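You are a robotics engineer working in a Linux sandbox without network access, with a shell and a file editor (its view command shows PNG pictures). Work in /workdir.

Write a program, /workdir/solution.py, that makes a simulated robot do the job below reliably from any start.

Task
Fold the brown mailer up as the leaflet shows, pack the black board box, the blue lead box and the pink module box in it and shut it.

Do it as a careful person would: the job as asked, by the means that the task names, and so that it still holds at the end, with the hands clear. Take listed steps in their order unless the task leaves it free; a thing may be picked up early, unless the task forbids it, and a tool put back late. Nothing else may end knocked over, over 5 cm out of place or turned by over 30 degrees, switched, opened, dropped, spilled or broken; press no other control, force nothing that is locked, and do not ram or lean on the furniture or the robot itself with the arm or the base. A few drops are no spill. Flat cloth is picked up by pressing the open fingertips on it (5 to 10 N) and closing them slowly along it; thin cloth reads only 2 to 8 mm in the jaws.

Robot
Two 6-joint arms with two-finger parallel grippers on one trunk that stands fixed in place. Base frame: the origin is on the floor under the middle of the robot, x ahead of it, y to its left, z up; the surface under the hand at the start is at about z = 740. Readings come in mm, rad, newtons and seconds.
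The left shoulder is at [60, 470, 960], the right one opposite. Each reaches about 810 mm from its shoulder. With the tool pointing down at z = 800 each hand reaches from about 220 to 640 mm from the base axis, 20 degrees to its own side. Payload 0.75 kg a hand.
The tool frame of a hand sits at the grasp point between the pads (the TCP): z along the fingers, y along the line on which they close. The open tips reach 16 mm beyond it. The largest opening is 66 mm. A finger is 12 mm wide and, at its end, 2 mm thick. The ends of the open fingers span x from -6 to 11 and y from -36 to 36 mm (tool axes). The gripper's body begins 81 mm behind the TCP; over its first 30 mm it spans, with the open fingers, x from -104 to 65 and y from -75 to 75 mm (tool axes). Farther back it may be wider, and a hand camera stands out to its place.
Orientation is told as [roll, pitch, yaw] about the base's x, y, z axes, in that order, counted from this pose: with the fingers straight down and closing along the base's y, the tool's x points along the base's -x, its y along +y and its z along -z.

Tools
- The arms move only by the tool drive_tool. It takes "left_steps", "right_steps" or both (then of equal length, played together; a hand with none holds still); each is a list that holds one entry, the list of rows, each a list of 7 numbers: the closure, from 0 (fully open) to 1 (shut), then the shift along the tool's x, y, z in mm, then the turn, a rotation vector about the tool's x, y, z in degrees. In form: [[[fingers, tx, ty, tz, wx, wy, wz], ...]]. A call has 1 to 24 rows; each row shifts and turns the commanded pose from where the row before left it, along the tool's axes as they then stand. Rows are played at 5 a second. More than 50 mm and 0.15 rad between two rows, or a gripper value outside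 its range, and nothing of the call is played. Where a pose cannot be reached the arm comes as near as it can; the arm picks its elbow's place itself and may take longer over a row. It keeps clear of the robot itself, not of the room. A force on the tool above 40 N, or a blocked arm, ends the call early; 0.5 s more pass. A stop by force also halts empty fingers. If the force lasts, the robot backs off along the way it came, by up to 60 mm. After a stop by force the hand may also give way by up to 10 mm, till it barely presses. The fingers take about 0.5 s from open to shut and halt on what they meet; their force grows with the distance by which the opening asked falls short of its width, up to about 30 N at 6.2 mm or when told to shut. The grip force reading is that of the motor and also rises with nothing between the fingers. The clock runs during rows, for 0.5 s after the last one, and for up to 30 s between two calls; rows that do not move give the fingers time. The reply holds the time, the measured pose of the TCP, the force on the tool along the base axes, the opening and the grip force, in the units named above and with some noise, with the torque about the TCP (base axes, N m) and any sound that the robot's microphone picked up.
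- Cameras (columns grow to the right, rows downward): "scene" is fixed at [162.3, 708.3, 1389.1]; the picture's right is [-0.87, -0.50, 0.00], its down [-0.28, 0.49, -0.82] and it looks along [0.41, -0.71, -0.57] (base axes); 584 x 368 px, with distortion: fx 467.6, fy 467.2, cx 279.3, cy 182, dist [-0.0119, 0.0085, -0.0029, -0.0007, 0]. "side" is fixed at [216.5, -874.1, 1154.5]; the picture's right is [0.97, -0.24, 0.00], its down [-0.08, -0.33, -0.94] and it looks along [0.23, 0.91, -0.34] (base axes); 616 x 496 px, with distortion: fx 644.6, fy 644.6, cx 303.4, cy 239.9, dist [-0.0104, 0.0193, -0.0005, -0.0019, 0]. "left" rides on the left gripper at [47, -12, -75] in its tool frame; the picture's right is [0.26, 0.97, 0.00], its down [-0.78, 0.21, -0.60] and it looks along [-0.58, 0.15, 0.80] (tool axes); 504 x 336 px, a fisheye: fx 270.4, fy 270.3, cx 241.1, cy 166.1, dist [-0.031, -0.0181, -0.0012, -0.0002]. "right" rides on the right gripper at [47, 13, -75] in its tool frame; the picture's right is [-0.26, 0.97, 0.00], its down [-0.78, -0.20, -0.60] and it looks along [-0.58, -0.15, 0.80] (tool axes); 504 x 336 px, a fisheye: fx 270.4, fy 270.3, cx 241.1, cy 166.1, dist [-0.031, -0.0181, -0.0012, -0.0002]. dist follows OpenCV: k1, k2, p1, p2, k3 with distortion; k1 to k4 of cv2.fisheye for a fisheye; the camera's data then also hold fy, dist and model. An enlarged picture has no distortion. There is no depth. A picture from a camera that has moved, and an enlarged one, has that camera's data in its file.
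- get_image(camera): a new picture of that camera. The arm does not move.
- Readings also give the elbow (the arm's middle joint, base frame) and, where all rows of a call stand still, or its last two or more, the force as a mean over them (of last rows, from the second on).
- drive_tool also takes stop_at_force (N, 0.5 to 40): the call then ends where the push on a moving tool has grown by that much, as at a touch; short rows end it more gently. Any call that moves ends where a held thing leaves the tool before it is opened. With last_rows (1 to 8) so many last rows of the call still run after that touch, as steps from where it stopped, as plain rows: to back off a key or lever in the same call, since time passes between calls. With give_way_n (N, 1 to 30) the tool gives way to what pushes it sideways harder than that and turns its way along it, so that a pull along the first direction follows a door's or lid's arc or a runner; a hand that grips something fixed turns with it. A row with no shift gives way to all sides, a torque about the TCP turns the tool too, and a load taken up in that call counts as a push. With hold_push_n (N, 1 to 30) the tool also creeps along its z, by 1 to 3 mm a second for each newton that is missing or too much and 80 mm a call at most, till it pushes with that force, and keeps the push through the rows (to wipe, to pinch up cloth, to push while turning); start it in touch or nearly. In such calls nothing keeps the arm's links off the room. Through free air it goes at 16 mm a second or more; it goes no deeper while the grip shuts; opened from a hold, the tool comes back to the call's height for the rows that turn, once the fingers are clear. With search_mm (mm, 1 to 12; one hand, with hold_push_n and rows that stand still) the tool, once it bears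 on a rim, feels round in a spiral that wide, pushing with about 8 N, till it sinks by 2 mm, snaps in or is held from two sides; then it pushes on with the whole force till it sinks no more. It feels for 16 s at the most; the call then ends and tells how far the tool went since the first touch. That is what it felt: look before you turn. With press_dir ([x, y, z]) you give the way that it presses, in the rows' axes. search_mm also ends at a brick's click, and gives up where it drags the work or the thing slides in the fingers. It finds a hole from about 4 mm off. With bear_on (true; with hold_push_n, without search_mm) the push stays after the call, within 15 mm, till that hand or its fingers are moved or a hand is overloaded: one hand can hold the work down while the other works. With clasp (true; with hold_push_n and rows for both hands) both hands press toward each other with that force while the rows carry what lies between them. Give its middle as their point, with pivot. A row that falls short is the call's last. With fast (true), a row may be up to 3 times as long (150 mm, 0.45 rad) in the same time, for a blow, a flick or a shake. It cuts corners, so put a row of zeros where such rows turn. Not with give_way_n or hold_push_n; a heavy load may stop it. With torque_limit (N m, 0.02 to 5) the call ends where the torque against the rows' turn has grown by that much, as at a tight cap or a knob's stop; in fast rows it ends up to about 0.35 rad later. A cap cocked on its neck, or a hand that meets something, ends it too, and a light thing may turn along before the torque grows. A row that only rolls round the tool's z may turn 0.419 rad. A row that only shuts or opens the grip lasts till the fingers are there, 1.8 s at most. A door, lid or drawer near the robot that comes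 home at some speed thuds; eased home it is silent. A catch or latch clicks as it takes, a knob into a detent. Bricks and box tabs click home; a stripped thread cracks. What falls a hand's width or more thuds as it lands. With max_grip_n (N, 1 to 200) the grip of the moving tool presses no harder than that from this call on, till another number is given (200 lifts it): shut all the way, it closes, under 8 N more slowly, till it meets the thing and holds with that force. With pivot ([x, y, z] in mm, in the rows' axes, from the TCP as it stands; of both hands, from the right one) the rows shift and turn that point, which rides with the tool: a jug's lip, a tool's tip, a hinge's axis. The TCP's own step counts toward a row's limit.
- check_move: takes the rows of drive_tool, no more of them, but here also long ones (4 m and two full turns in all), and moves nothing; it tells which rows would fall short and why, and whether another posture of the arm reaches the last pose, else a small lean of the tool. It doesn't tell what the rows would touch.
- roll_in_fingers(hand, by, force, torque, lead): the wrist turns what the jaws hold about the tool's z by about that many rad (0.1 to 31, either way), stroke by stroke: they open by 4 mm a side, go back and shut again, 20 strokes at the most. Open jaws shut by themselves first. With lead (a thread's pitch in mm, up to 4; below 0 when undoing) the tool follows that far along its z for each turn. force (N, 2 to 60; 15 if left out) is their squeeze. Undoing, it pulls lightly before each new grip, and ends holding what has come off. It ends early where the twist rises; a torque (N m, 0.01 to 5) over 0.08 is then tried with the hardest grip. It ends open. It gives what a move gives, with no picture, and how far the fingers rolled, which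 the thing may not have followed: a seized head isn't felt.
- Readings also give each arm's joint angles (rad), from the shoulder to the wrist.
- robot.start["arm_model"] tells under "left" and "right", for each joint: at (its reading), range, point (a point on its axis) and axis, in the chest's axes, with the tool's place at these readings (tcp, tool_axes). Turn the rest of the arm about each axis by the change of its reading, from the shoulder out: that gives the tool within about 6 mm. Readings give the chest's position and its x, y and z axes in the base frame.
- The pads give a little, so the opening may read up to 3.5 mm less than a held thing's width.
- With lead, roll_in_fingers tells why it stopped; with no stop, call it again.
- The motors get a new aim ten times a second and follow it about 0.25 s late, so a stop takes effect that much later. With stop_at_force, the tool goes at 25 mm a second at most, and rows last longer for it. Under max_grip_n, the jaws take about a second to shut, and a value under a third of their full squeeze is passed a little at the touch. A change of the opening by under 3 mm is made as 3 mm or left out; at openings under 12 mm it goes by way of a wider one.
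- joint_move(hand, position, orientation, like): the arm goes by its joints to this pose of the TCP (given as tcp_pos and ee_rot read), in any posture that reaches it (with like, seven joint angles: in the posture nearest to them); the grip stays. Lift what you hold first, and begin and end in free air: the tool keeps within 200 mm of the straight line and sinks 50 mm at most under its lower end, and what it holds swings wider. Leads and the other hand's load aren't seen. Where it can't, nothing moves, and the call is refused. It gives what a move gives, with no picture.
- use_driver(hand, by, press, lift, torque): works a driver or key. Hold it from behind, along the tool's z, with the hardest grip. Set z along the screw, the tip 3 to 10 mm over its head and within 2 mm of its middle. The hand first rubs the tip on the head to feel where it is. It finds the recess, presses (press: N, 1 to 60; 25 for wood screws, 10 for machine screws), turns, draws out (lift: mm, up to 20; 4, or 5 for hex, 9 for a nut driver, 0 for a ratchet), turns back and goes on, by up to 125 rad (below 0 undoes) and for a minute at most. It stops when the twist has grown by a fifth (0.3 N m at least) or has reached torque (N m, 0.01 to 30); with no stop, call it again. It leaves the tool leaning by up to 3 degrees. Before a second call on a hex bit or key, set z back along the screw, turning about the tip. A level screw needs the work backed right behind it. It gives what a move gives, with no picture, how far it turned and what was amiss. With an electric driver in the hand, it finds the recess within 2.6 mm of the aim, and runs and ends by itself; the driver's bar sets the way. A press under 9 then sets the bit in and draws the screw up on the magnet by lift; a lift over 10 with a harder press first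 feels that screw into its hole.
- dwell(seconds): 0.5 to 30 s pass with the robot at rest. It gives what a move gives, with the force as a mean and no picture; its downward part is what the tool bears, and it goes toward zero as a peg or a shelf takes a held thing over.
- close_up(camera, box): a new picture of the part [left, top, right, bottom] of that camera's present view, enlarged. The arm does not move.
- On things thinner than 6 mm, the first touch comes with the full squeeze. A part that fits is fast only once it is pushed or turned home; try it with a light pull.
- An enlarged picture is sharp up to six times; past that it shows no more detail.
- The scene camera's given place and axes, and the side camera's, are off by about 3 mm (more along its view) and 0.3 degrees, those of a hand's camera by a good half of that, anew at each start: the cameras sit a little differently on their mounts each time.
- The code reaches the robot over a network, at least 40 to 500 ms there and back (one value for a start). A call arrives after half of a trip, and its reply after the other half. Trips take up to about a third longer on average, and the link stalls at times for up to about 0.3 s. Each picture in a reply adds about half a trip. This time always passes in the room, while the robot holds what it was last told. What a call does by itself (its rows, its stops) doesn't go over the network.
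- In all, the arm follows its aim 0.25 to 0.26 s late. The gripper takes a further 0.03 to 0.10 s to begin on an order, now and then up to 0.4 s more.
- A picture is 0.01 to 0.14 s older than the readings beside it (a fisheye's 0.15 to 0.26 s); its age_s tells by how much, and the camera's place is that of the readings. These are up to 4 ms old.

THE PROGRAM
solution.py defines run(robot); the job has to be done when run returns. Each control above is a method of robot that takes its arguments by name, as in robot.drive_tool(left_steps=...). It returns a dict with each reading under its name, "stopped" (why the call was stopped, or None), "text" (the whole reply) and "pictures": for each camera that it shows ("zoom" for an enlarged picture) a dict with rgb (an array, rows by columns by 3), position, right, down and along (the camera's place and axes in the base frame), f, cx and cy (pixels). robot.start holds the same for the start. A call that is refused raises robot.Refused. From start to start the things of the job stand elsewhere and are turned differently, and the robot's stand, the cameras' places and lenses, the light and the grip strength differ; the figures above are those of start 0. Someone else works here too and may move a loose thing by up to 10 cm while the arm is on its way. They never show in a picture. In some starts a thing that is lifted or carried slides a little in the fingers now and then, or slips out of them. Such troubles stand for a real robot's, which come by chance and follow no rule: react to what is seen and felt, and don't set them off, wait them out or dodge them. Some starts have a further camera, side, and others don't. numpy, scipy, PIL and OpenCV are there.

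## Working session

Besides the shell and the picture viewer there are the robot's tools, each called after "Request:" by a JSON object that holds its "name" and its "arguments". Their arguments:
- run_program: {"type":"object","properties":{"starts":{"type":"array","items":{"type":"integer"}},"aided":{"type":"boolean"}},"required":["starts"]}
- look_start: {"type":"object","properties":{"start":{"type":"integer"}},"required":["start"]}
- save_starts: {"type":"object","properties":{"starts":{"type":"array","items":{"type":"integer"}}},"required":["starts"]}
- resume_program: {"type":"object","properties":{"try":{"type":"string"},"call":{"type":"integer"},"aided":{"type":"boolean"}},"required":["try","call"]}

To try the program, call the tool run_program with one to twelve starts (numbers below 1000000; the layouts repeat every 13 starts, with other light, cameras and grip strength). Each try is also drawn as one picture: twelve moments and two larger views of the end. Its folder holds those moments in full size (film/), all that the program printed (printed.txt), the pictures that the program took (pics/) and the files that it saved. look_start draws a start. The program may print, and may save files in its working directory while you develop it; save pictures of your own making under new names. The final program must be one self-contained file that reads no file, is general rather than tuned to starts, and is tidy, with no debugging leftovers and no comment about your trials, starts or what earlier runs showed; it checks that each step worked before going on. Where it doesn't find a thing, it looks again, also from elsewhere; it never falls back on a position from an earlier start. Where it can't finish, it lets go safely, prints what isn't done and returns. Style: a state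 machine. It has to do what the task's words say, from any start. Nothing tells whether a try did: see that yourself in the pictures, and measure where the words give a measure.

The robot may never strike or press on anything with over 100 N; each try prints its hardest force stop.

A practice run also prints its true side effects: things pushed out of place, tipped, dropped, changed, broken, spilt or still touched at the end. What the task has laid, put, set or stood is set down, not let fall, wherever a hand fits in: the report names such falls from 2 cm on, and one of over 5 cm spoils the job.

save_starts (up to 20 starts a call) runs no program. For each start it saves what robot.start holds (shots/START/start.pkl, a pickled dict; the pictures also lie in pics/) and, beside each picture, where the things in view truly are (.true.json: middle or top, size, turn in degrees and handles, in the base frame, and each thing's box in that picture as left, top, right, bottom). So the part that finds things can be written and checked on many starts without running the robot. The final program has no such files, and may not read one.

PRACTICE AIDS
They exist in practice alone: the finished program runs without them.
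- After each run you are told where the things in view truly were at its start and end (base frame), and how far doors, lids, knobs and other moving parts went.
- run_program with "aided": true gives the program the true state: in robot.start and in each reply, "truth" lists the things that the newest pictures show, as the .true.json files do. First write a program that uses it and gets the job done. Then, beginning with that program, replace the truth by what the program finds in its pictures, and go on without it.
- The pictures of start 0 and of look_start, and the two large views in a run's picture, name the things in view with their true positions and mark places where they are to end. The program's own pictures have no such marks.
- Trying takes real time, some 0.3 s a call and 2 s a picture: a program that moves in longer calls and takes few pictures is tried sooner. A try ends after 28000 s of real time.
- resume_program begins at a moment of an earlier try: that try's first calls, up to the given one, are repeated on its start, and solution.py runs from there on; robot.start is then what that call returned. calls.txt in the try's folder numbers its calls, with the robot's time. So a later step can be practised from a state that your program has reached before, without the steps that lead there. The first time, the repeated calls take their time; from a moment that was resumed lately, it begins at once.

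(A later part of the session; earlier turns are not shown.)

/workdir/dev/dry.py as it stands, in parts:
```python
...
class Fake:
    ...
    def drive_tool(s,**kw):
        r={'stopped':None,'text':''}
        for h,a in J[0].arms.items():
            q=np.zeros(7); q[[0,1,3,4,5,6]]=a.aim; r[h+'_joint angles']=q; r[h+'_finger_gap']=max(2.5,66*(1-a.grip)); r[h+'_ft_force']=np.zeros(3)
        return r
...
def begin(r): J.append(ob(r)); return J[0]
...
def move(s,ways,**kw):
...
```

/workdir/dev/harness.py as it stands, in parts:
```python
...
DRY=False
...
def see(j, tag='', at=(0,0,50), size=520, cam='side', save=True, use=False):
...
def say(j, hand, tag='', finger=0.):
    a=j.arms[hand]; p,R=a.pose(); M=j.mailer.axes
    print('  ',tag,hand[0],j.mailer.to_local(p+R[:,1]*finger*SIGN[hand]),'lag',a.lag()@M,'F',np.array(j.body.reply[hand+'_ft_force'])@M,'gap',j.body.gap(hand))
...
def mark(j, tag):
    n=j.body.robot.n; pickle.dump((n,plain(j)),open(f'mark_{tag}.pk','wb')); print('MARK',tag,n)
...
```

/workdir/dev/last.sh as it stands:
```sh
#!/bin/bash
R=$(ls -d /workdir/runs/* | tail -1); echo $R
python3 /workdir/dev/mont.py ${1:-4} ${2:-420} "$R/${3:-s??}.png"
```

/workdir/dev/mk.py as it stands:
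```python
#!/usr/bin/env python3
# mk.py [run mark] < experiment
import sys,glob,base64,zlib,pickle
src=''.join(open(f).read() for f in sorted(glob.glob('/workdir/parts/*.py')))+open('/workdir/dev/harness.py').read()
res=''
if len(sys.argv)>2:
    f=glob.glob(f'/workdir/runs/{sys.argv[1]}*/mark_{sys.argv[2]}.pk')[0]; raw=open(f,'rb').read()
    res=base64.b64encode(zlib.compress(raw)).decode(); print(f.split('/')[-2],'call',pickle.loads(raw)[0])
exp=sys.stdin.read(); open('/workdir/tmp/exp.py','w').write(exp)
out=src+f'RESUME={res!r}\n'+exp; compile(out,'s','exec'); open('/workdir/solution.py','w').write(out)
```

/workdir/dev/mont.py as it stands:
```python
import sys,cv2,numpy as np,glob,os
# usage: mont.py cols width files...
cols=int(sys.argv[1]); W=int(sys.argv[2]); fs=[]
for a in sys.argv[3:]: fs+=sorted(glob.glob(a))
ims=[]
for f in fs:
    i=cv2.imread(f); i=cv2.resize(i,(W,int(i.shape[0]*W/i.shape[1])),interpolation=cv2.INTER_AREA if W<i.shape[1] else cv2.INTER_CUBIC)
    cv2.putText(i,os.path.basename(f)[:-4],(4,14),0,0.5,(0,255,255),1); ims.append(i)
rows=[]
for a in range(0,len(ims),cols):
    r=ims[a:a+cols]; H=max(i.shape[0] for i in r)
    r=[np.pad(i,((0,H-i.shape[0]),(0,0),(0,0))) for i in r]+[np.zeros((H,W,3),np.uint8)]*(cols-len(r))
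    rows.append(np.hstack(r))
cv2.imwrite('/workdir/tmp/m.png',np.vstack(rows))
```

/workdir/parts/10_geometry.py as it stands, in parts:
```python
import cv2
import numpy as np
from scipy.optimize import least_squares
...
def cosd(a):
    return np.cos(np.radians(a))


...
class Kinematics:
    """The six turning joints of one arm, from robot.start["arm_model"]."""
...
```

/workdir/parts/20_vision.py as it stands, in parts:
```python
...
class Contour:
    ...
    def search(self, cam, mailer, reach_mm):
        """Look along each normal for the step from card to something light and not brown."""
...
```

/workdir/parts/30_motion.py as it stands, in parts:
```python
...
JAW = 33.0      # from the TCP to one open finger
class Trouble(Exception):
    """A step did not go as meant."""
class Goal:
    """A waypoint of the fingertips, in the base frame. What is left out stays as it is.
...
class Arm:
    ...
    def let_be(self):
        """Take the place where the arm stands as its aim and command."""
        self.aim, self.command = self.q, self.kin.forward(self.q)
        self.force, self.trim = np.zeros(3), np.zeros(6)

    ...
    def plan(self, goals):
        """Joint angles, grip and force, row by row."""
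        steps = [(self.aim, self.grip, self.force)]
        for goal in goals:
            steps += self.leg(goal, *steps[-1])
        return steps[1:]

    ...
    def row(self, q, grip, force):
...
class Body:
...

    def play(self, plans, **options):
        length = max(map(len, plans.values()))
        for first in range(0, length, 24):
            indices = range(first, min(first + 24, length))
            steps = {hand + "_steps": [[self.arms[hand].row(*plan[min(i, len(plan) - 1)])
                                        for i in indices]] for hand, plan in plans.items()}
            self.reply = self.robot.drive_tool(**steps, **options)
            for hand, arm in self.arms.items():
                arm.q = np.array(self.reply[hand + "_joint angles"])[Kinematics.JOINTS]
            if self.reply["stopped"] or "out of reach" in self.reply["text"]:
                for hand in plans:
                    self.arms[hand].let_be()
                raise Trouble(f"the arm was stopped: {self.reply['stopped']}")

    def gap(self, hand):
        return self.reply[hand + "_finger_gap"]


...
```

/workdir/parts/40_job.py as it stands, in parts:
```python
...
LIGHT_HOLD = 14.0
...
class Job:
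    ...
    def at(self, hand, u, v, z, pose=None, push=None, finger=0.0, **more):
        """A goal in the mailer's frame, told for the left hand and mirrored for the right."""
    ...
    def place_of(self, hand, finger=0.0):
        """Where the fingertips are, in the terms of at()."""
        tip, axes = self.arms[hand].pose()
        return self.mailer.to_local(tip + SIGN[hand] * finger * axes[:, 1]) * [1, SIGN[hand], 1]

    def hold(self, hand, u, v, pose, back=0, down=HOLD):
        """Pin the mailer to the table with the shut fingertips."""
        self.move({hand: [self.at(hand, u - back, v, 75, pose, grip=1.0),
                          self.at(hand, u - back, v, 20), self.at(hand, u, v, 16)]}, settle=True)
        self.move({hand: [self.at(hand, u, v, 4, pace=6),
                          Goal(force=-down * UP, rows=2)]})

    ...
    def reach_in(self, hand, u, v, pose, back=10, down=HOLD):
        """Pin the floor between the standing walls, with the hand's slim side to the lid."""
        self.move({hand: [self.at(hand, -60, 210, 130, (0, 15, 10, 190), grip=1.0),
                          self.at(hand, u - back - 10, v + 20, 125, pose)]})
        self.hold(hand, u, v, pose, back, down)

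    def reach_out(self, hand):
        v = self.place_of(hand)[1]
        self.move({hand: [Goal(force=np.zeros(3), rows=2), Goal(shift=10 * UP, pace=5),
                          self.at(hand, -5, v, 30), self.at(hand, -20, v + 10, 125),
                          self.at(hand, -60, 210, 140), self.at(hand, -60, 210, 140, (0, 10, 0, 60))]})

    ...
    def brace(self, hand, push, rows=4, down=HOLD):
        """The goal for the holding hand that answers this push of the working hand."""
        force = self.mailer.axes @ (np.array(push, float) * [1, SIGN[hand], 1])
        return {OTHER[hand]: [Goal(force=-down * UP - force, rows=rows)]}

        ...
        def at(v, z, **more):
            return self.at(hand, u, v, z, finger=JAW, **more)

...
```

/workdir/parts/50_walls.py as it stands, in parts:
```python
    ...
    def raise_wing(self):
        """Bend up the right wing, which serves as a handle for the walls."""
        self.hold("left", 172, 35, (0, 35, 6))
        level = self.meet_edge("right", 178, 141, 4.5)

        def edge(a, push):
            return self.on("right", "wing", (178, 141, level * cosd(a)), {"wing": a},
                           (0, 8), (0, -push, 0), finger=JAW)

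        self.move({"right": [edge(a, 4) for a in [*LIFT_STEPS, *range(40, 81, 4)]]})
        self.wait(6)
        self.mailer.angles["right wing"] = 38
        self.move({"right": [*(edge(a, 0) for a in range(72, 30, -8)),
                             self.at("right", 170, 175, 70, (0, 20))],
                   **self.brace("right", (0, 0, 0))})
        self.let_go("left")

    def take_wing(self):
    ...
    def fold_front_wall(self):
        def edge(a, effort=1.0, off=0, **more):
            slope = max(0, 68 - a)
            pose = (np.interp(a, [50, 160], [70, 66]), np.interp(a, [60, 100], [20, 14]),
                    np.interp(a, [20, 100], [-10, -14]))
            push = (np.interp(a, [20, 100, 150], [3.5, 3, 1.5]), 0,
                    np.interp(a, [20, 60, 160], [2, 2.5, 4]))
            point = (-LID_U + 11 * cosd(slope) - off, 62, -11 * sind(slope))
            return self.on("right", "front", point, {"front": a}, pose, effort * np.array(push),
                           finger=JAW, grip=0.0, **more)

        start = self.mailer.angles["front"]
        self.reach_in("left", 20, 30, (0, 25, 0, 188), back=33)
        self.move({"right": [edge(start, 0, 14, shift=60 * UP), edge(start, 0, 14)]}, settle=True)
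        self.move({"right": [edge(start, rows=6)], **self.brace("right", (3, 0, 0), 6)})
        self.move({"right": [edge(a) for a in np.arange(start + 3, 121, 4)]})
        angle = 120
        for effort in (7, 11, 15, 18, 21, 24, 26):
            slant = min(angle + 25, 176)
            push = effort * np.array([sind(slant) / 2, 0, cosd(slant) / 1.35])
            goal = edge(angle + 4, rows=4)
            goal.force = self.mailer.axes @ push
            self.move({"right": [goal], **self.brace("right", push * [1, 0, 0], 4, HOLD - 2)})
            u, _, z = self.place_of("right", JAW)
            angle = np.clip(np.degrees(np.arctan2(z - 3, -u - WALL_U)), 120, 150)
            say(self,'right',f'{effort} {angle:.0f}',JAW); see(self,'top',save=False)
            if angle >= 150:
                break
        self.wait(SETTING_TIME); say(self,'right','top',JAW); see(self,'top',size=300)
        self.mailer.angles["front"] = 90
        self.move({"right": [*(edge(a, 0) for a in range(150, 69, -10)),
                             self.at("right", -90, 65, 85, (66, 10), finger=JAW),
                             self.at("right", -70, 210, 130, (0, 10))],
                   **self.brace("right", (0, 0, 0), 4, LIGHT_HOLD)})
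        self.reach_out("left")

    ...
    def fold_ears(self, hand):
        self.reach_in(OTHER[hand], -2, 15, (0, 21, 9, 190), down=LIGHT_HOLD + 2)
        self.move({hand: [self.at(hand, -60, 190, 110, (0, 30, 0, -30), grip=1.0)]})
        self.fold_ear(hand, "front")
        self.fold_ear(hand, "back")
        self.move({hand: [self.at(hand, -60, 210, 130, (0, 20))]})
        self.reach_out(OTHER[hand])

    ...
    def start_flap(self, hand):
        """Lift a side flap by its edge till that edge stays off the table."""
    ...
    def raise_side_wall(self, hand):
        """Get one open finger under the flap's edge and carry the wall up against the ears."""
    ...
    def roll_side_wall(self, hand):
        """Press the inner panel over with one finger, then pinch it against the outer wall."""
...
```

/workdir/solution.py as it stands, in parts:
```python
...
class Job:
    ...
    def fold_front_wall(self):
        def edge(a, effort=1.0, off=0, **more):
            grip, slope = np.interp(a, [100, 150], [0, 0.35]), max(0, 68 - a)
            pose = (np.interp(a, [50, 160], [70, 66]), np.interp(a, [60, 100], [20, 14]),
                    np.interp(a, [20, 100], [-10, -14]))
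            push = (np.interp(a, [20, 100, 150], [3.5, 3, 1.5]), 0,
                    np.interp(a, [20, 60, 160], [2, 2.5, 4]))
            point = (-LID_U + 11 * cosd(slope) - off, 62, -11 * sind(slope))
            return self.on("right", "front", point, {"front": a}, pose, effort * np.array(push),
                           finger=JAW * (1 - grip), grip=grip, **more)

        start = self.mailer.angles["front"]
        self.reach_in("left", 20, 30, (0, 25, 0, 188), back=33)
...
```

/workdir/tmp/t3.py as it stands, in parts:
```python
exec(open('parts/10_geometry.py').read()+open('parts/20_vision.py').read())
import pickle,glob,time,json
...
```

View /workdir/tmp/m.png

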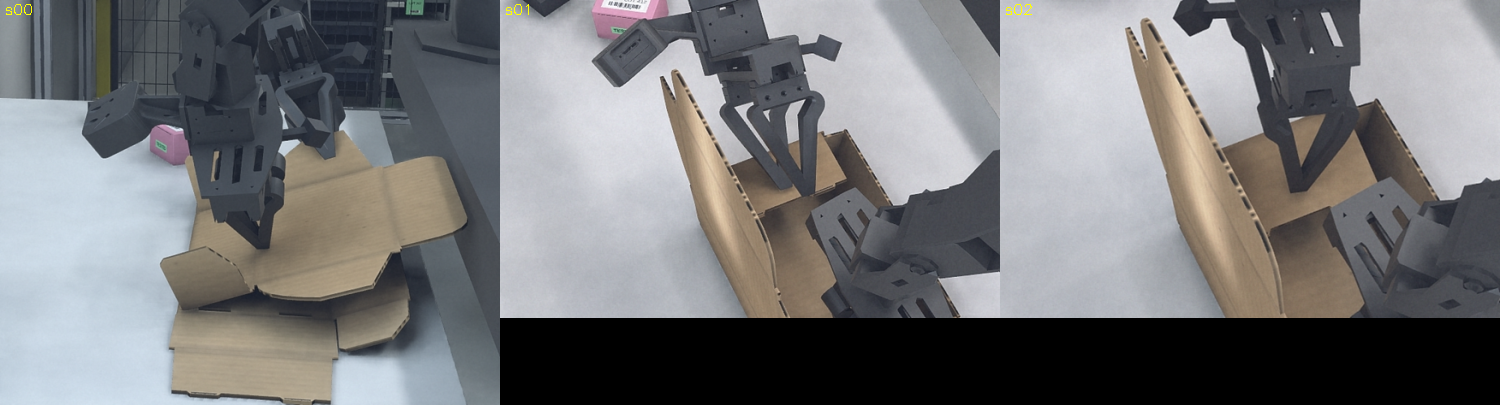

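```bash
cd /workdir; python3 - <<'E'
p='parts/50_walls.py'; s=open(p).read()
s=s.replace('''            slope = max(0, 68 - a)
''','''            grip, slope = np.interp(a, [90, 116], [0, 0.4]), max(0, 68 - a)
''').replace('''finger=JAW, grip=0.0, **more)

        start = self.mailer.angles["front"]''','''finger=JAW * (1 - grip), grip=grip, **more)

        start = self.mailer.angles["front"]''')
s=s.replace('self.place_of("right", JAW)\n            angle','self.place_of("right", 0.6 * JAW)\n            angle').replace("{angle:.0f}',JAW)","{angle:.0f}',JAW*.6)").replace("'top',JAW)","'top',JAW*.6)")
open(p,'w').write(s)
p='parts/30_motion.py'; s=open(p).read()
old=s[s.index('    def play(self'):s.index('    def gap(self')]
new='''    def play(self, plans, carrying=False, **options):
        """Send the rows. Card that slips from between the fingers ends a call; unless
        something is being carried, the rest of the rows follow."""
        first, length = 0, max(map(len, plans.values()))
        while first < length:
            indices = range(first, min(first + 24, length))
            steps = {hand + "_steps": [[self.arms[hand].row(*plan[min(i, len(plan) - 1)])
                                        for i in indices]] for hand, plan in plans.items()}
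            self.reply = self.robot.drive_tool(**steps, **options)
            for hand, arm in self.arms.items():
                arm.q = np.array(self.reply[hand + "_joint angles"])[Kinematics.JOINTS]
            stopped = self.reply["stopped"]
            if stopped or "out of reach" in self.reply["text"]:
                for hand in plans:
                    self.arms[hand].let_be()
                slip = re.search(r"row (\\d+).*left the tool", stopped or "")
                if carrying or not slip:
                    raise Trouble(f"the arm was stopped: {stopped or 'out of reach'}")
                first += max(1, int(slip[1]))
            else:
                first += 24

'''
s=s.replace(old,new); open(p,'w').write(s)
p='parts/10_geometry.py'; s=open(p).read(); s=s.replace('import cv2\n','import re\n\nimport cv2\n',1); open(p,'w').write(s)
E
cat > tmp/e.py <<'E'
def run(robot):
    j=begin(robot); L,R='left','right'; U=lambda t='',c='side':see(j,t,use=True,save=False,cam=c)
    j.fold_front_wall()
    if U('front').get('front',0)<84: return
    mark(j,'h')
    j.fold_ears(R); U('ears'); j.fold_ears(L); U('ears'); mark(j,'j')
    j.reach_in(L,-2,45,(0,19,9,190)); mark(j,'j2'); j.start_flap(R)
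    if DRY: j.mailer.angles.update({'right outer':2,'right rim':10,'right inner':10})
    if U('flap','scene').get('right inner',0)+j.mailer.angles['right rim']<8: return
    mark(j,'k'); j.raise_side_wall(R)
    if DRY: j.mailer.angles.update({'right outer':50,'right rim':17,'right inner':17})
    if U('raised','scene').get('right outer',0)<30: return
    mark(j,'l')
    j.roll_side_wall(R); see(j,'rolled',use=True,at=(0,-100,40),size=300,cam='scene'); mark(j,'m')
E
python3 dev/mk.py 039 g < tmp/e.py; python3 dev/dry.py
```

```text
039_start5 call 105
fold_front_wall:873>reach_in:717 lBODY-tuck[34-34/35 0]
reach_in:719>hold:706 lBODY-lid[0-5/6 0] lBODY-tuck[0-5/6 0] lBODY-LW[1-5/6 0]
reach_in:719>hold:708 lBODY-lid[0-4/5 0] lBODY-tuck[0-4/5 4] lBODY-LW[0-4/5 0]
run:3>fold_front_wall:874 lBODY-lid[0-14/15 0] lBODY-tuck[0-14/15 4] lBODY-LW[0-14/15 0]
run:3>fold_front_wall:875 lBODY-lid[0-5/6 0] lBODY-tuck[0-5/6 4] lBODY-LW[0-5/6 0] r-front[3-5/6 16]
run:3>fold_front_wall:876 lBODY-lid[0-24/25 0] lBODY-tuck[0-24/25 4] lBODY-LW[0-24/25 0] r-front[0-24/25 16] rBODY-lid[19-24/25 0] rBODY-tuck[20-24/25 1] rBODY-RW[22-24/25 5]
run:3>fold_front_wall:883 lBODY-lid[0-3/4 0] lBODY-tuck[0-3/4 4] lBODY-LW[0-3/4 0] rBODY-lid[0-3/4 0] rBODY-tuck[0-3/4 0] rBODY-RW[0-3/4 3] r-front[0-3/4 7]
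run:3>fold_front_wall:883 lBODY-lid[0-3/4 0] lBODY-tuck[0-3/4 4] lBODY-LW[0-3/4 0] rBODY-lid[0-3/4 0] rBODY-tuck[0-3/4 0] rBODY-RW[0-3/4 1] r-front[0-3/4 7]
run:3>fold_front_wall:883 lBODY-lid[0-3/4 0] lBODY-tuck[0-3/4 4] lBODY-LW[0-3/4 0] rBODY-lid[0-3/4 0] rBODY-tuck[0-3/4 0] rBODY-RW[0-3/4 0] r-front[0-3/4 7]
run:3>fold_front_wall:883 lBODY-lid[0-3/4 0] lBODY-tuck[0-3/4 4] lBODY-LW[0-3/4 0] rBODY-lid[0-3/4 0] rBODY-tuck[0-3/4 0] rBODY-RW[0-3/4 0]
run:3>fold_front_wall:883 lBODY-lid[0-3/4 0] lBODY-tuck[0-3/4 4] lBODY-LW[0-3/4 0] rBODY-lid[0-3/4 0] rBODY-tuck[0-3/4 0] rBODY-RW[0-3/4 1]
run:3>fold_front_wall:883 lBODY-lid[0-3/4 0] lBODY-tuck[0-3/4 4] lBODY-LW[0-3/4 0] rBODY-lid[0-3/4 0] rBODY-tuck[0-3/4 0] rBODY-RW[0-3/4 1]
run:3>fold_front_wall:883 lBODY-lid[0-3/4 0] lBODY-tuck[0-3/4 4] lBODY-LW[0-3/4 0] rBODY-lid[0-3/4 0] rBODY-tuck[0-3/4 0] rBODY-RW[0-3/4 0]
run:3>fold_front_wall:891 lBODY-lid[0-22/23 0] lBODY-tuck[0-22/23 4] lBODY-LW[0-22/23 0] rBODY-lid[0-5/23 0] rBODY-tuck[0-5/23 0] rBODY-RW[0-4/23 0] r-front[0-8/23 16] r-lid[0-0/23 72]
fold_front_wall:895>reach_out:723 lBODY-lid[0-7/54 0] lBODY-tuck[0-9/54 0] lBODY-LW[0-7/54 0]
reach_in:719>hold:706 lBODY-lid[1-4/5 0] lBODY-tuck[1-1/5 4]
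reach_in:719>hold:708 lBODY-lid[0-4/5 0] lBODY-LFE[2-4/5 6]
fold_ears:926>fold_ear:915 lBODY-lid[0-10/11 0] lBODY-LFE[0-10/11 6]
fold_ears:926>fold_ear:916 lBODY-lid[0-26/27 0] lBODY-LFE[0-26/27 6] r-RFE[0-26/27 32] rBODY-RW[14-26/27 0] rBODY-lid[19-26/27 0] rBODY-tuck[23-26/27 0]
fold_ears:926>fold_ear:920 lBODY-lid[0-7/11 0] lBODY-LFE[0-7/11 6] rBODY-lid[0-3/11 0] rBODY-tuck[0-1/11 1] rBODY-RW[0-6/11 0] r-RFE[0-7/11 32]
fold_ears:927>fold_ear:915 lBODY-lid[0-7/8 0] lBODY-LFE[0-7/8 6] r-RBE[7-7/8 28]
fold_ears:927>fold_ear:916 low 13 lBODY-lid[0-26/27 0] lBODY-LFE[0-26/27 6] r-RBE[0-26/27 24] rBODY-RW[17-26/27 0] r-RFE[21-26/27 55] rBODY-lid[24-26/27 0] r-RW[26-26/27 72]
fold_ears:927>fold_ear:920 low 13 lBODY-lid[0-7/11 0] lBODY-LFE[0-7/11 6] rBODY-lid[0-1/11 0] rBODY-RW[0-6/11 0] r-RFE[0-3/11 50] r-RBE[0-6/11 13]
fold_ears:929>reach_out:723 lBODY-lid[0-6/55 0] lBODY-LFE[0-1/55 6] lBODY-tuck[5-6/55 4]
reach_in:719>hold:706 rBODY-lid[1-4/5 0] rBODY-tuck[1-1/5 4]
reach_in:719>hold:708 rBODY-lid[0-4/5 0]
fold_ears:926>fold_ear:915 rBODY-lid[0-10/11 0]
fold_ears:926>fold_ear:916 l-LFE[0-26/27 32] rBODY-lid[0-26/27 0] lBODY-LW[15-26/27 0] lBODY-lid[19-26/27 0] lBODY-tuck[23-26/27 0]
fold_ears:926>fold_ear:920 lBODY-lid[0-3/11 0] lBODY-tuck[0-1/11 1] lBODY-LW[0-5/11 0] l-LFE[0-7/11 32] rBODY-lid[0-7/11 0]
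fold_ears:927>fold_ear:915 rBODY-lid[0-7/8 0] l-LBE[7-7/8 28]
fold_ears:927>fold_ear:916 low 13 l-LBE[0-26/27 24] rBODY-lid[0-26/27 0] lBODY-LW[17-26/27 0] l-LFE[21-26/27 55] lBODY-lid[24-26/27 0]
fold_ears:927>fold_ear:920 low 13 lBODY-lid[0-1/11 0] lBODY-LW[0-6/11 0] l-LFE[0-3/11 50] l-LBE[0-6/11 13] rBODY-lid[0-7/11 0]
fold_ears:929>reach_out:723 rBODY-lid[0-6/55 0] rBODY-tuck[5-6/55 4]
reach_in:719>hold:706 lBODY-lid[1-4/5 0] lBODY-tuck[1-1/5 4] lBODY-LW[4-4/5 5]
reach_in:719>hold:708 lBODY-lid[0-4/5 0] lBODY-LW[0-4/5 5]
start_flap:938>meet_edge:745 lBODY-lid[0-9/10 0] lBODY-LW[0-9/10 6]
run:7>start_flap:944 lBODY-lid[0-33/34 0] lBODY-LW[0-33/34 6]
run:7>start_flap:946 lBODY-lid[0-5/6 0] lBODY-LW[0-5/6 6]
run:10>raise_side_wall:963 lBODY-lid[0-5/6 0] lBODY-LW[0-5/6 6]
run:10>raise_side_wall:964 lBODY-lid[0-4/5 0] lBODY-LW[0-4/5 6]
run:10>raise_side_wall:965 lBODY-lid[0-28/29 0] lBODY-LW[0-28/29 6] r-RI[4-28/29 7]
run:10>raise_side_wall:967 hands 24 lBODY-lid[0-7/8 0] lBODY-LW[0-7/8 6] rBODY-tuck[5-7/8 4] rBODY-RW[7-7/8 3]
run:10>raise_side_wall:970 hands 34 lBODY-lid[0-9/10 0] lBODY-LW[0-9/10 6]
run:14>roll_side_wall:989 lBODY-lid[29-31/32 0] lBODY-LW[29-31/32 6]
run:14>roll_side_wall:991 lBODY-lid[0-21/22 0] lBODY-LW[0-21/22 6] r-RI[0-19/22 16]
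run:14>roll_side_wall:994 hands 23 r-RI[0-5/10 80] rBODY-lid[1-7/10 4] rBODY-tuck[1-1/10 6] rBODY-RW[1-3/10 5] rBODY-RI[5-9/10 1]
run:14>roll_side_wall:997 hands 20 rBODY-RI[0-11/12 0] r-RFE[9-11/12 45]
run:14>roll_side_wall:999 hands 34 rBODY-RI[0-2/13 1] r-RO[0-2/13 16] r-RI[0-3/13 88] rBODY-lid[4-6/13 3] rBODY-tuck[5-7/13 2] rBODY-RW[5-5/13 5]
dry ok
```

Request:
{"name": "resume_program", "arguments": {"try": "039_start5", "call": 105, "aided": true}}

```text
start 5: the program ran to its end; ended at 271 s after 33 calls; force stops 0; side effects: none; picture: runs/040_start5/film.png
truly, at the start (base frame, mm): brown mailer middle [322.0, 14.0, 741.0], turned -84.0 degrees; black board box middle [491.0, -435.0, 749.0], turned 21.0 degrees; brown mailer inside top [326.0, 15.0, 743.0], turned -84.0 degrees; blue lead box middle [567.0, 263.0, 750.0], turned -77.0 degrees; pink module box middle [413.0, -306.0, 757.0], turned 126.0 degrees; brown mailer back wall middle [407.0, 23.0, 741.0], turned to -0.0 degrees (shut 90.0, open 0.0); brown mailer left outer wall middle [308.0, 146.0, 741.0], turned to -0.0 degrees (shut 90.0, open 0.0); brown mailer left back ear middle [393.0, 147.0, 741.0], turned to 0.0 degrees (shut 90.0, open 0.0); brown mailer right inner wall middle [342.0, -181.0, 741.0], turned to 0.0 degrees (shut 90.0, open 0.0); brown mailer right wall top middle [339.0, -150.0, 741.0], turned to 0.0 degrees (shut 90.0, open 0.0); brown mailer front wall middle [237.0, 6.0, 741.0], turned to 0.0 degrees (shut 90.0, open 0.0); brown mailer left wall top middle [305.0, 178.0, 741.0], turned to 0.0 degrees (shut 90.0, open 0.0); brown mailer right outer wall middle [335.0, -118.0, 741.0], turned to -0.0 degrees (shut 90.0, open 0.0);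 brown mailer left front ear middle [225.0, 130.0, 741.0], turned to -0.0 degrees (shut 90.0, open 0.0); brown mailer lid middle [490.0, 32.0, 741.0], turned to -0.0 degrees (shut 90.0, open 0.0); brown mailer right back ear middle [418.0, -101.0, 741.0], turned to 0.0 degrees (shut 90.0, open 0.0)
truly, at the end (base frame, mm): brown mailer middle [407.0, -14.0, 741.0], turned -92.0 degrees; black board box middle [491.0, -435.0, 749.0], turned 21.0 degrees; brown mailer inside top [411.0, -14.0, 743.0], turned -92.0 degrees; blue lead box middle [567.0, 263.0, 750.0], turned -77.0 degrees; pink module box middle [446.0, -354.0, 757.0], turned 144.0 degrees; brown mailer left front ear middle [347.0, 112.0, 768.0], turned to -0.0 degrees (shut 90.0, open 0.0); brown mailer right front ear middle [340.0, -137.0, 768.0], turned to -0.0 degrees (shut 90.0, open 0.0); brown mailer right inner wall middle [401.0, -211.0, 742.0], turned to 0.1 degrees (shut 90.0, open 0.0); brown mailer left inner wall middle [412.0, 182.0, 742.0], turned to 0.1 degrees (shut 90.0, open 0.0); brown mailer right wall top middle [402.0, -179.0, 742.0], turned to -0.2 degrees (shut 90.0, open 0.0); brown mailer left wall top middle [411.0, 150.0, 742.0], turned to -0.2 degrees (shut 90.0, open 0.0); brown mailer left lid wing middle [482.0, 97.0, 854.0], turned to 0.2 degrees (shut 90.0, open 0.0); brown mailer right outer wall middle [403.0, -147.0, 742.0], turned to 0.2 degrees (shut 90.0, open 0.0); brown mailer left outer wall middle [410.0, 118.0, 742.0], turned to 0.3 degrees (shut 90.0, open 0.0); brown mailer right lid wing middle [475.0, -130.0, 854.0], turned to 4.1 degrees (shut 90.0, open 0.0); brown mailer right back ear middle [479.0, -136.0, 766.0], turned to -36.2 degrees (shut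 90.0, open 0.0)
truly, parts that move: brown mailer back wall turns from 90 (shut) to 0 (open) degrees: -0 at the start, -0 to 159.7 on the way, 80.8 at the end; brown mailer left outer wall turns from 90 (shut) to 0 (open) degrees: -0 at the start, -0.6 to 2.3 on the way, 0.3 at the end; brown mailer left back ear turns from 90 (shut) to 0 (open) degrees: 0 at the start, -70 to 0.6 on the way, -37.6 at the end; brown mailer right inner wall turns from 90 (shut) to 0 (open) degrees: 0 at the start, 0 to 0.3 on the way, 0.1 at the end; brown mailer right wall top turns from 90 (shut) to 0 (open) degrees: 0 at the start, -0.2 to 0 on the way, -0.2 at the end; brown mailer front wall turns from 90 (shut) to 0 (open) degrees: 0 at the start, 0 to 128.7 on the way, 76.3 at the end; brown mailer left wall top turns from 90 (shut) to 0 (open) degrees: 0 at the start, -0.6 to 0 on the way, -0.2 at the end; brown mailer right outer wall turns from 90 (shut) to 0 (open) degrees: -0 at the start, -0 to 0.8 on the way, 0.2 at the end
   7 128 r [-28.8 -66.7  38.5] lag [ 2.7 -4.7 -2.9] F [-5.6 -2.8  4.2] gap 41.0
T  top (404.0, -13.0, 741.0, -5.0, 0) back=83 front=124 LBE=-39 lid=3 RBE=-39 RW=4
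   11 130 r [-26.9 -66.8  37.9] lag [-0.8 -4.5  0.2] F [-11.3  -6.5  16.3] gap 39.6
T  top (404.0, -13.0, 741.0, -5.0, 0) back=83 front=124 LBE=-39 lid=3 RBE=-39 RW=4
   15 131 r [-26.6 -66.6  37.4] lag [-2.  -4.2  1. ] F [-12.2  -5.5  19.6] gap 39.6
T  top (405.0, -13.0, 741.0, -4.0, 0) back=83 front=125 LBE=-39 lid=3 RBE=-39 RW=4
   18 131 r [-26.  -66.4  37.6] lag [-1.9 -3.9  1.6] F [-13.5  -4.6  21.8] gap 39.6
T  top (405.0, -12.0, 741.0, -4.0, 0) back=83 front=125 LBE=-39 lid=3 RBE=-39 RW=4
   21 133 r [-25.5 -66.3  36.2] lag [-1.6 -3.7  0.5] F [-12.7  -1.6  21.7] gap 39.1
T  top (404.0, -12.0, 741.0, -4.0, 0) back=82 front=127 LBE=-39 lid=3 RBE=-39 RW=4
   24 134 r [-24.8 -66.5  35.8] lag [-1.9 -3.9  1.1] F [-11.9  -2.1  25. ] gap 39.4
T  top (404.0, -12.0, 741.0, -3.0, 0) back=82 front=127 LBE=-39 lid=3 RBE=-39 RW=4
   26 134 r [-24.8 -66.6  35.8] lag [-2.5 -3.9  1.6] F [-12.9  -1.6  24.6] gap 39.4
T  top (404.0, -12.0, 741.0, -3.0, 0) back=81 front=128 LBE=-39 lid=3 RBE=-39 RW=4
   top r [-24.8 -66.6  35.8] lag [-2.5 -3.9  1.6] F [-12.9  -1.6  24.6] gap 39.4
T 0 top (404.0, -12.0, 741.0, -3.0, 0) back=81 front=129 LBE=-39 lid=3 RBE=-38 RW=4
T  front (407.0, -14.0, 741.0, -2.0, 0) back=80 front=75 lid=3 RBE=-36 RW=4
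```

```bash
cd /workdir; ls runs/040_start5 runs/040_start5/film; python3 dev/mont.py 3 520 "runs/040_start5/s00.png" 
```

```text
runs/040_start5:
calls.txt
film
film.png
pics
printed.txt
s00.png
solution.py

runs/040_start5/film:
00_91s.png
01_105s.png
02_113s.png
03_127s.png
04_136s.png
05_159s.png
06_168s.png
07_191s.png
08_202s.png
09_226s.png
10_251s.png
11_271s.png
```

View /workdir/runs/040_start5/s00.png

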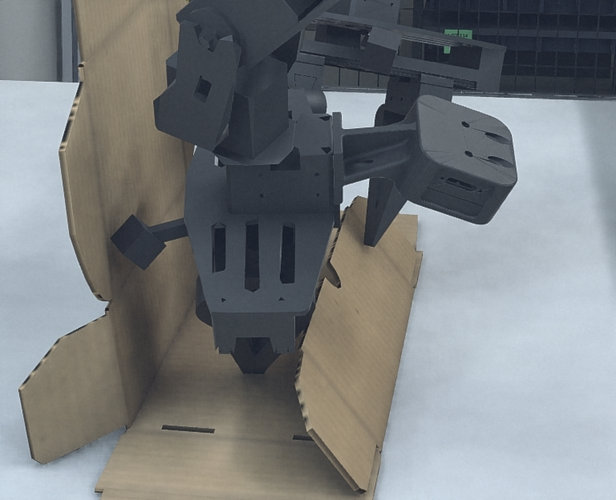

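```bash
cd /workdir; python3 - <<'E'
p='parts/50_walls.py'; s=open(p).read()
s=s.replace('''self.reach_in("left", 20, 30, (0, 25, 0, 188), back=33)''','''self.hold("left", 30, 108, (0, 45, 12), back=20)''')
s=s.replace("11 * cosd(slope) - off, 62,","11 * cosd(slope) - off, -25,")
s=s.replace('''            pose = (np.interp(a, [50, 160], [70, 66]), np.interp(a, [60, 100], [20, 14]),
                    np.interp(a, [20, 100], [-10, -14]))''','''            pose = (66, np.interp(a, [60, 150], [20, 24]), -10)''')
s=s.replace('self.at("right", -90, 65, 85, (66, 10), finger=JAW)','self.at("right", -90, -20, 85, (66, 10), finger=JAW)')
s=s.replace('''                   **self.brace("right", (0, 0, 0), 4, LIGHT_HOLD)})
        self.reach_out("left")''','''                   **self.brace("right", (0, 0, 0))})
        self.move({"left": [Goal(force=np.zeros(3), rows=2), self.at("left", 20, 125, 25, pace=6),
                            self.at("left", 0, 200, 60), self.at("left", -60, 210, 130, (0, 20))]})''')
s=s.replace("say(self,'right',f'{effort} {angle:.0f}',JAW*.6);","say(self,'right',f'{effort} {angle:.0f}',JAW*.6); say(self,'left');")
s=s.replace('''        self.move({"right": [edge(a) for a in np.arange(start + 3, 121, 4)]})''','''        say(self,'left'); see(self,'met',save=False)
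        self.move({"right": [edge(a) for a in np.arange(start + 3, 70, 4)]})
        say(self,'left'); see(self,'70',save=False)
        self.move({"right": [edge(a) for a in np.arange(72, 121, 4)]})''')
open(p,'w').write(s)
E
cat > tmp/e2.py <<'E'
def run(robot):
    j=begin(robot); j.fold_front_wall()
E
python3 dev/mk.py 039 g < tmp/e2.py; python3 dev/dry.py -v | cut -c1-230
```

```text
039_start5 call 105
fold_front_wall:872>hold:706 jump 19 {'l': array([ 37.,  39., 109., 102.,  28., -62.])}
fold_front_wall:872>hold:708 low 14 l-LO[2-4/5 7] {'l': array([ 37.,  41., 108., 105.,  28., -65.])}
run:2>fold_front_wall:873 {'r': array([ 66.,  39.,  91., -11.,  30., 138.])}
run:2>fold_front_wall:874 low 14 l-LO[0-5/6 7] r-front[3-5/6 16] {'r': array([ 64.,  41.,  89., -10.,  30., 136.]), 'l': array([ 37.,  41., 108., 105.,  28., -65.])}
run:2>fold_front_wall:876 r-front[0-11/12 16] {'r': array([ 61.,  39.,  85.,  -7.,  36., 130.])}
run:2>fold_front_wall:878 r-front[0-12/13 16] {'r': array([ 58.,  40.,  83.,  -7.,  33., 127.])}
run:2>fold_front_wall:885 low 14 l-LO[0-3/4 7] {'r': array([ 58.,  41.,  83.,  -7.,  33., 127.]), 'l': array([ 37.,  41., 108., 105.,  28., -65.])}
run:2>fold_front_wall:885 low 14 l-LO[0-3/4 7] {'r': array([ 58.,  41.,  83.,  -7.,  33., 127.]), 'l': array([ 37.,  41., 108., 105.,  28., -65.])}
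run:2>fold_front_wall:885 low 14 l-LO[0-3/4 7] {'r': array([ 58.,  41.,  83.,  -7.,  32., 127.]), 'l': array([ 37.,  41., 108., 105.,  28., -65.])}
run:2>fold_front_wall:885 low 14 l-LO[0-3/4 7] {'r': array([ 58.,  41.,  82.,  -7.,  32., 127.]), 'l': array([ 37.,  41., 108., 105.,  28., -65.])}
run:2>fold_front_wall:885 low 14 l-LO[0-3/4 7] rBODY-lid[0-3/4 5] {'r': array([ 57.,  42.,  82.,  -8.,  32., 126.]), 'l': array([ 37.,  41., 108., 105.,  28., -65.])}
run:2>fold_front_wall:885 low 14 l-LO[0-3/4 7] rBODY-lid[0-3/4 3] {'r': array([ 57.,  42.,  82.,  -8.,  32., 126.]), 'l': array([ 37.,  41., 108., 105.,  28., -65.])}
run:2>fold_front_wall:885 low 14 l-LO[0-3/4 7] rBODY-lid[0-3/4 2] {'r': array([ 57.,  43.,  82.,  -8.,  31., 126.]), 'l': array([ 37.,  41., 108., 105.,  28., -65.])}
run:2>fold_front_wall:893 low 14 l-LO[0-22/23 7] rBODY-lid[0-1/23 0] r-front[0-8/23 16] {'r': array([ 38.,   6., 119.,  11.,  50.,  31.]), 'l': array([ 37.,  41., 108., 105.,  28., -65.])}
run:2>fold_front_wall:897 low 14 jump 21 l-LO[0-1/15 7] {'l': array([ 38.,   8., 118.,  21.,  45.,  15.])}
dry ok
```

```bash
cd /workdir; sed -i 's/self.hold("left", 30, 108, (0, 45, 12), back=20)/self.hold("left", 27, 120, (0, 36, 9), back=17)/' parts/50_walls.py; python3 dev/mk.py 039 g < tmp/e2.py; python3 dev/dry.py | cut -c1-150 | head -5;  python3 dev/mk.py 039 g < tmp/e.py
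```

```text
039_start5 call 105
run:2>fold_front_wall:874 r-front[3-5/6 16]
run:2>fold_front_wall:876 r-front[0-11/12 16]
run:2>fold_front_wall:878 r-front[0-12/13 16]
run:2>fold_front_wall:885 rBODY-lid[0-3/4 5]
run:2>fold_front_wall:885 rBODY-lid[0-3/4 3]
039_start5 call 105
```

Request:
{"name": "resume_program", "arguments": {"try": "039_start5", "call": 105, "aided": true}}

```text
start 5: the program ran to its end; ended at 558 s after 124 calls; force stops 0; side effects: sample mailer is still touched; picture: runs/041_start5/film.png
truly, at the start (base frame, mm): brown mailer middle [322.0, 14.0, 741.0], turned -84.0 degrees; black board box middle [491.0, -435.0, 749.0], turned 21.0 degrees; brown mailer inside top [326.0, 15.0, 743.0], turned -84.0 degrees; blue lead box middle [567.0, 263.0, 750.0], turned -77.0 degrees; pink module box middle [413.0, -306.0, 757.0], turned 126.0 degrees; brown mailer back wall middle [407.0, 23.0, 741.0], turned to -0.0 degrees (shut 90.0, open 0.0); brown mailer left outer wall middle [308.0, 146.0, 741.0], turned to -0.0 degrees (shut 90.0, open 0.0); brown mailer left back ear middle [393.0, 147.0, 741.0], turned to 0.0 degrees (shut 90.0, open 0.0); brown mailer right inner wall middle [342.0, -181.0, 741.0], turned to 0.0 degrees (shut 90.0, open 0.0); brown mailer right wall top middle [339.0, -150.0, 741.0], turned to 0.0 degrees (shut 90.0, open 0.0); brown mailer front wall middle [237.0, 6.0, 741.0], turned to 0.0 degrees (shut 90.0, open 0.0); brown mailer left wall top middle [305.0, 178.0, 741.0], turned to 0.0 degrees (shut 90.0, open 0.0); brown mailer right outer wall middle [335.0, -118.0, 741.0], turned to -0.0 degrees (shut 90.0, open 0.0); brown mailer left front ear middle [225.0, 130.0,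 741.0], turned to -0.0 degrees (shut 90.0, open 0.0); brown mailer lid middle [490.0, 32.0, 741.0], turned to -0.0 degrees (shut 90.0, open 0.0); brown mailer right back ear middle [418.0, -101.0, 741.0], turned to 0.0 degrees (shut 90.0, open 0.0)
truly, at the end (base frame, mm): brown mailer middle [400.0, -21.0, 741.0], turned -88.0 degrees; black board box middle [491.0, -435.0, 749.0], turned 21.0 degrees; brown mailer inside top [404.0, -21.0, 743.0], turned -88.0 degrees; blue lead box middle [567.0, 263.0, 750.0], turned -77.0 degrees; pink module box middle [446.0, -354.0, 757.0], turned 144.0 degrees; brown mailer left front ear middle [364.0, 76.0, 770.0], turned to 94.0 degrees (shut 90.0, open 0.0); brown mailer left back ear middle [429.0, 81.0, 771.0], turned to 88.5 degrees (shut 90.0, open 0.0); brown mailer front wall middle [343.0, -23.0, 770.0], turned to 88.4 degrees (shut 90.0, open 0.0); brown mailer back wall middle [458.0, -19.0, 771.0], turned to 86.6 degrees (shut 90.0, open 0.0); brown mailer left outer wall middle [395.0, 111.0, 742.0], turned to 0.1 degrees (shut 90.0, open 0.0); brown mailer left wall top middle [394.0, 144.0, 742.0], turned to 0.3 degrees (shut 90.0, open 0.0); brown mailer lid middle [460.0, -19.0, 854.0], turned to 2.8 degrees (shut 90.0, open 0.0); brown mailer left lid wing middle [456.0, 94.0, 855.0], turned to 0.2 degrees (shut 90.0, open 0.0); brown mailer right inner wall middle [404.0, -117.0, 773.0], turned to 109.2 degrees (shut 90.0, open 0.0); brown mailer left inner wall middle [393.0, 175.0, 742.0], turned to 0.1 degrees (shut 90.0, open 0.0); brown mailer right front ear middle [371.0, -122.0, 770.0], turned to 89.5 degrees (shut 90.0, open 0.0)
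truly, parts that move: brown mailer back wall turns from 90 (shut) to 0 (open) degrees: -0 at the start, -0 to 91.9 on the way, 86.6 at the end; brown mailer left outer wall turns from 90 (shut) to 0 (open) degrees: -0 at the start, -0 to 0.1 on the way, 0.1 at the end; brown mailer left back ear turns from 90 (shut) to 0 (open) degrees: 0 at the start, -41 to 148.4 on the way, 88.5 at the end; brown mailer right inner wall turns from 90 (shut) to 0 (open) degrees: 0 at the start, 0 to 109.6 on the way, 109.2 at the end; brown mailer right wall top turns from 90 (shut) to 0 (open) degrees: 0 at the start, -0.2 to 97.4 on the way, 70.5 at the end; brown mailer front wall turns from 90 (shut) to 0 (open) degrees: 0 at the start, 0 to 159.9 on the way, 88.4 at the end; brown mailer left wall top turns from 90 (shut) to 0 (open) degrees: 0 at the start, -0.1 to 0.4 on the way, 0.3 at the end; brown mailer right outer wall turns from 90 (shut) to 0 (open) degrees: -0 at the start, -0.1 to 90.4 on the way, 90 at the end
 143 r [-21.2  19.6  29.1] lag [-0.3 -5.2 -3.4] F [-5.7 -3.  13.1] gap 39.6
    l [ 27.8 118.9   6.6] lag [ 0.8 -1.1  2.6] F [ 2.2  1.4 21.7] gap 0.0
T  top (398.0, -21.0, 741.0, 2.0, 0) back=91 front=140 LBE=-39 LFE=-6 lid=3 RFE=-5
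   18 148 r [-19.2  20.2  26.5] lag [-1.5 -4.6 -1.9] F [-6.1 -4.6 18. ] gap 39.4
    l [ 27.7 119.1   6.4] lag [ 0.7 -0.9  2.4] F [ 1.3  1.8 21. ] gap 0.0
T  top (398.0, -21.0, 741.0, 2.0, 0) back=91 front=144 LBE=-39 LFE=-15 lid=3 RFE=-15
   21 150 r [-18.   20.5  25.3] lag [-2.1 -4.4 -0.2] F [-5.9 -3.8 21.1] gap 39.1
    l [ 28.2 119.4   6.5] lag [ 1.2 -0.6  2.5] F [ 1.  -0.2 19.8] gap 0.0
T  top (398.0, -21.0, 741.0, 2.0, 0) back=91 front=148 LBE=-39 LFE=-24 lid=3 RFE=-24
   24 150 r [-16.7  20.2  24.2] lag [-1.5 -4.8  0.2] F [-4.9 -4.4 21.9] gap 38.9
    l [ 28.2 119.1   6.5] lag [ 1.2 -0.9  2.5] F [-0.5  1.5 22.5] gap 0.0
T  top (398.0, -21.0, 741.0, 2.0, 0) back=91 front=150 LBE=-39 LFE=-30 lid=3 RFE=-30
   top r [-16.7  20.2  24.2] lag [-1.5 -4.8  0.2] F [-4.9 -4.4 21.9] gap 38.9
T 0 top (398.0, -21.0, 741.0, 2.0, 0) back=91 front=160 LBE=-39 LFE=-70 lid=3 RFE=-70
T  front (399.0, -23.0, 741.0, 2.0, 0) back=91 front=95 LBE=-39 LFE=-39 lid=3 RFE=-39 RW=4
MARK h 135
T  ears (400.0, -24.0, 741.0, 2.0, 0) back=87 front=88 LFE=-39 RBE=90 RFE=90 RW=3
T  ears (400.0, -23.0, 741.0, 2.0, 0) back=87 front=88 LBE=89 LFE=94 RFE=90 RW=3
MARK j 190
MARK j2 194
   met 1.3 r [  -0.9 -224.2    1.6] lag [-0.1  0.7  1.6] F [ -3.1 -12.1   5.4] gap 66.0
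T  flap (400.0, -22.0, 741.0, 2.0, 0) back=87 front=88 LBE=89 LFE=94 RBE=90 RFE=90 RI=16
MARK k 204
T 1 over (400.0, -22.0, 741.0, 2.0, 0) back=87 front=88 LBE=89 LFE=94 lid=3 RFE=90 RI=42 RO=90 RR=40 RW=3
T  raised (400.0, -22.0, 741.0, 2.0, 0) back=87 front=88 LBE=89 LFE=94 lid=3 RI=22 RO=52 RR=21 RW=3
MARK l 216
   flat r [ -9.3 -56.   59.5] lag [ 0.8 -0.9  0.4] F [-3.5 -2.2  2.7] gap 66.0
T 2 flat (400.0, -22.0, 741.0, 2.0, 0) back=87 front=88 LBE=89 LFE=94 lid=3 RBE=90 RFE=90 RI=43 RO=90 RR=56 RW=3
   down r [  -8.  -106.6   17.7] lag [ 2.2 -1.  -0.3] F [-2.8 -2.4  2.1] gap 46.3
T 3 down (400.0, -22.0, 741.0, 2.0, 0) back=87 front=88 LBE=89 LFE=94 lid=3 RBE=90 RFE=90 RI=41 RO=89 RR=97 RW=3
   pinch r [  -6.2 -104.6   19.2] lag [ 3.6 -0.9  3.1] F [0.4 0.9 1.6] gap 8.6
T 4 pinch (400.0, -21.0, 741.0, 2.0, 0) back=87 front=88 LBE=88 LFE=94 RBE=90 RFE=90 RI=110 RO=90 RR=70 RW=3
T 5 rolled (400.0, -21.0, 741.0, 2.0, 0) back=87 front=88 LBE=88 LFE=94 lid=3 RFE=90 RI=109 RO=91 RR=70
MARK m 229
```

```bash
cd /workdir; head -30 runs/041_start5/printed.txt | cut -c1-170; grep -i -c click runs/041_start5/*.txt; tail -8 runs/041_start5/calls.txt | cut -c1-200; dev/last.sh 3 520 's0[2-5]'
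```

```text
    l [ 28.3 119.6   6.9] lag [ 1.3 -0.4  2.9] F [ 4.5  0.1 24.5] gap 0.0
T  met (394.0, -20.0, 741.0, 0.0, 0) back=91 front=16 LBE=-39 lid=3
    l [ 27.9 119.1   7.2] lag [ 0.9 -0.9  3.2] F [ 3.3 -0.6 21.7] gap 0.0
T  70 (396.0, -20.0, 741.0, 1.0, 0) back=91 front=74 LBE=-39 lid=3
   7 127 r [-30.6  20.3  37.4] lag [ 0.7 -4.3 -4. ] F [-5.4 -1.1  3.6] gap 39.8
    l [ 27.7 119.1   6.4] lag [ 0.7 -0.9  2.4] F [ 2.   2.3 22.1] gap 0.0
T  top (397.0, -21.0, 741.0, 2.0, 0) back=91 front=122 LBE=-39 lid=3
   11 137 r [-24.6  20.5  32.8] lag [ 2.2 -4.2 -5.3] F [-5.4 -0.5  5.4] gap 39.4
    l [ 28.1 119.1   6.7] lag [ 1.1 -0.9  2.7] F [ 2.2  1.  20.1] gap 0.0
T  top (398.0, -21.0, 741.0, 2.0, 0) back=91 front=134 LBE=-39 lid=3
   15 143 r [-21.2  19.6  29.1] lag [-0.3 -5.2 -3.4] F [-5.7 -3.  13.1] gap 39.6
    l [ 27.8 118.9   6.6] lag [ 0.8 -1.1  2.6] F [ 2.2  1.4 21.7] gap 0.0
T  top (398.0, -21.0, 741.0, 2.0, 0) back=91 front=140 LBE=-39 LFE=-6 lid=3 RFE=-5
   18 148 r [-19.2  20.2  26.5] lag [-1.5 -4.6 -1.9] F [-6.1 -4.6 18. ] gap 39.4
    l [ 27.7 119.1   6.4] lag [ 0.7 -0.9  2.4] F [ 1.3  1.8 21. ] gap 0.0
T  top (398.0, -21.0, 741.0, 2.0, 0) back=91 front=144 LBE=-39 LFE=-15 lid=3 RFE=-15
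   21 150 r [-18.   20.5  25.3] lag [-2.1 -4.4 -0.2] F [-5.9 -3.8 21.1] gap 39.1
    l [ 28.2 119.4   6.5] lag [ 1.2 -0.6  2.5] F [ 1.  -0.2 19.8] gap 0.0
T  top (398.0, -21.0, 741.0, 2.0, 0) back=91 front=148 LBE=-39 LFE=-24 lid=3 RFE=-24
   24 150 r [-16.7  20.2  24.2] lag [-1.5 -4.8  0.2] F [-4.9 -4.4 21.9] gap 38.9
    l [ 28.2 119.1   6.5] lag [ 1.2 -0.9  2.5] F [-0.5  1.5 22.5] gap 0.0
T  top (398.0, -21.0, 741.0, 2.0, 0) back=91 front=150 LBE=-39 LFE=-30 lid=3 RFE=-30
   top r [-16.7  20.2  24.2] lag [-1.5 -4.8  0.2] F [-4.9 -4.4 21.9] gap 38.9
T 0 top (398.0, -21.0, 741.0, 2.0, 0) back=91 front=160 LBE=-39 LFE=-70 lid=3 RFE=-70
T  front (399.0, -23.0, 741.0, 2.0, 0) back=91 front=95 LBE=-39 LFE=-39 lid=3 RFE=-39 RW=4
MARK h 135
T  ears (400.0, -24.0, 741.0, 2.0, 0) back=87 front=88 LFE=-39 RBE=90 RFE=90 RW=3
T  ears (400.0, -23.0, 741.0, 2.0, 0) back=87 front=88 LBE=89 LFE=94 RFE=90 RW=3
MARK j 190
MARK j2 194
runs/041_start5/calls.txt:0
runs/041_start5/printed.txt:0
222 541.7 s drive_tool
223 542.0 s close_up
224 544.8 s drive_tool
225 545.2 s close_up
226 553.6 s drive_tool
227 553.8 s close_up
228 557.5 s drive_tool
229 557.7 s close_up
/workdir/runs/041_start5
```

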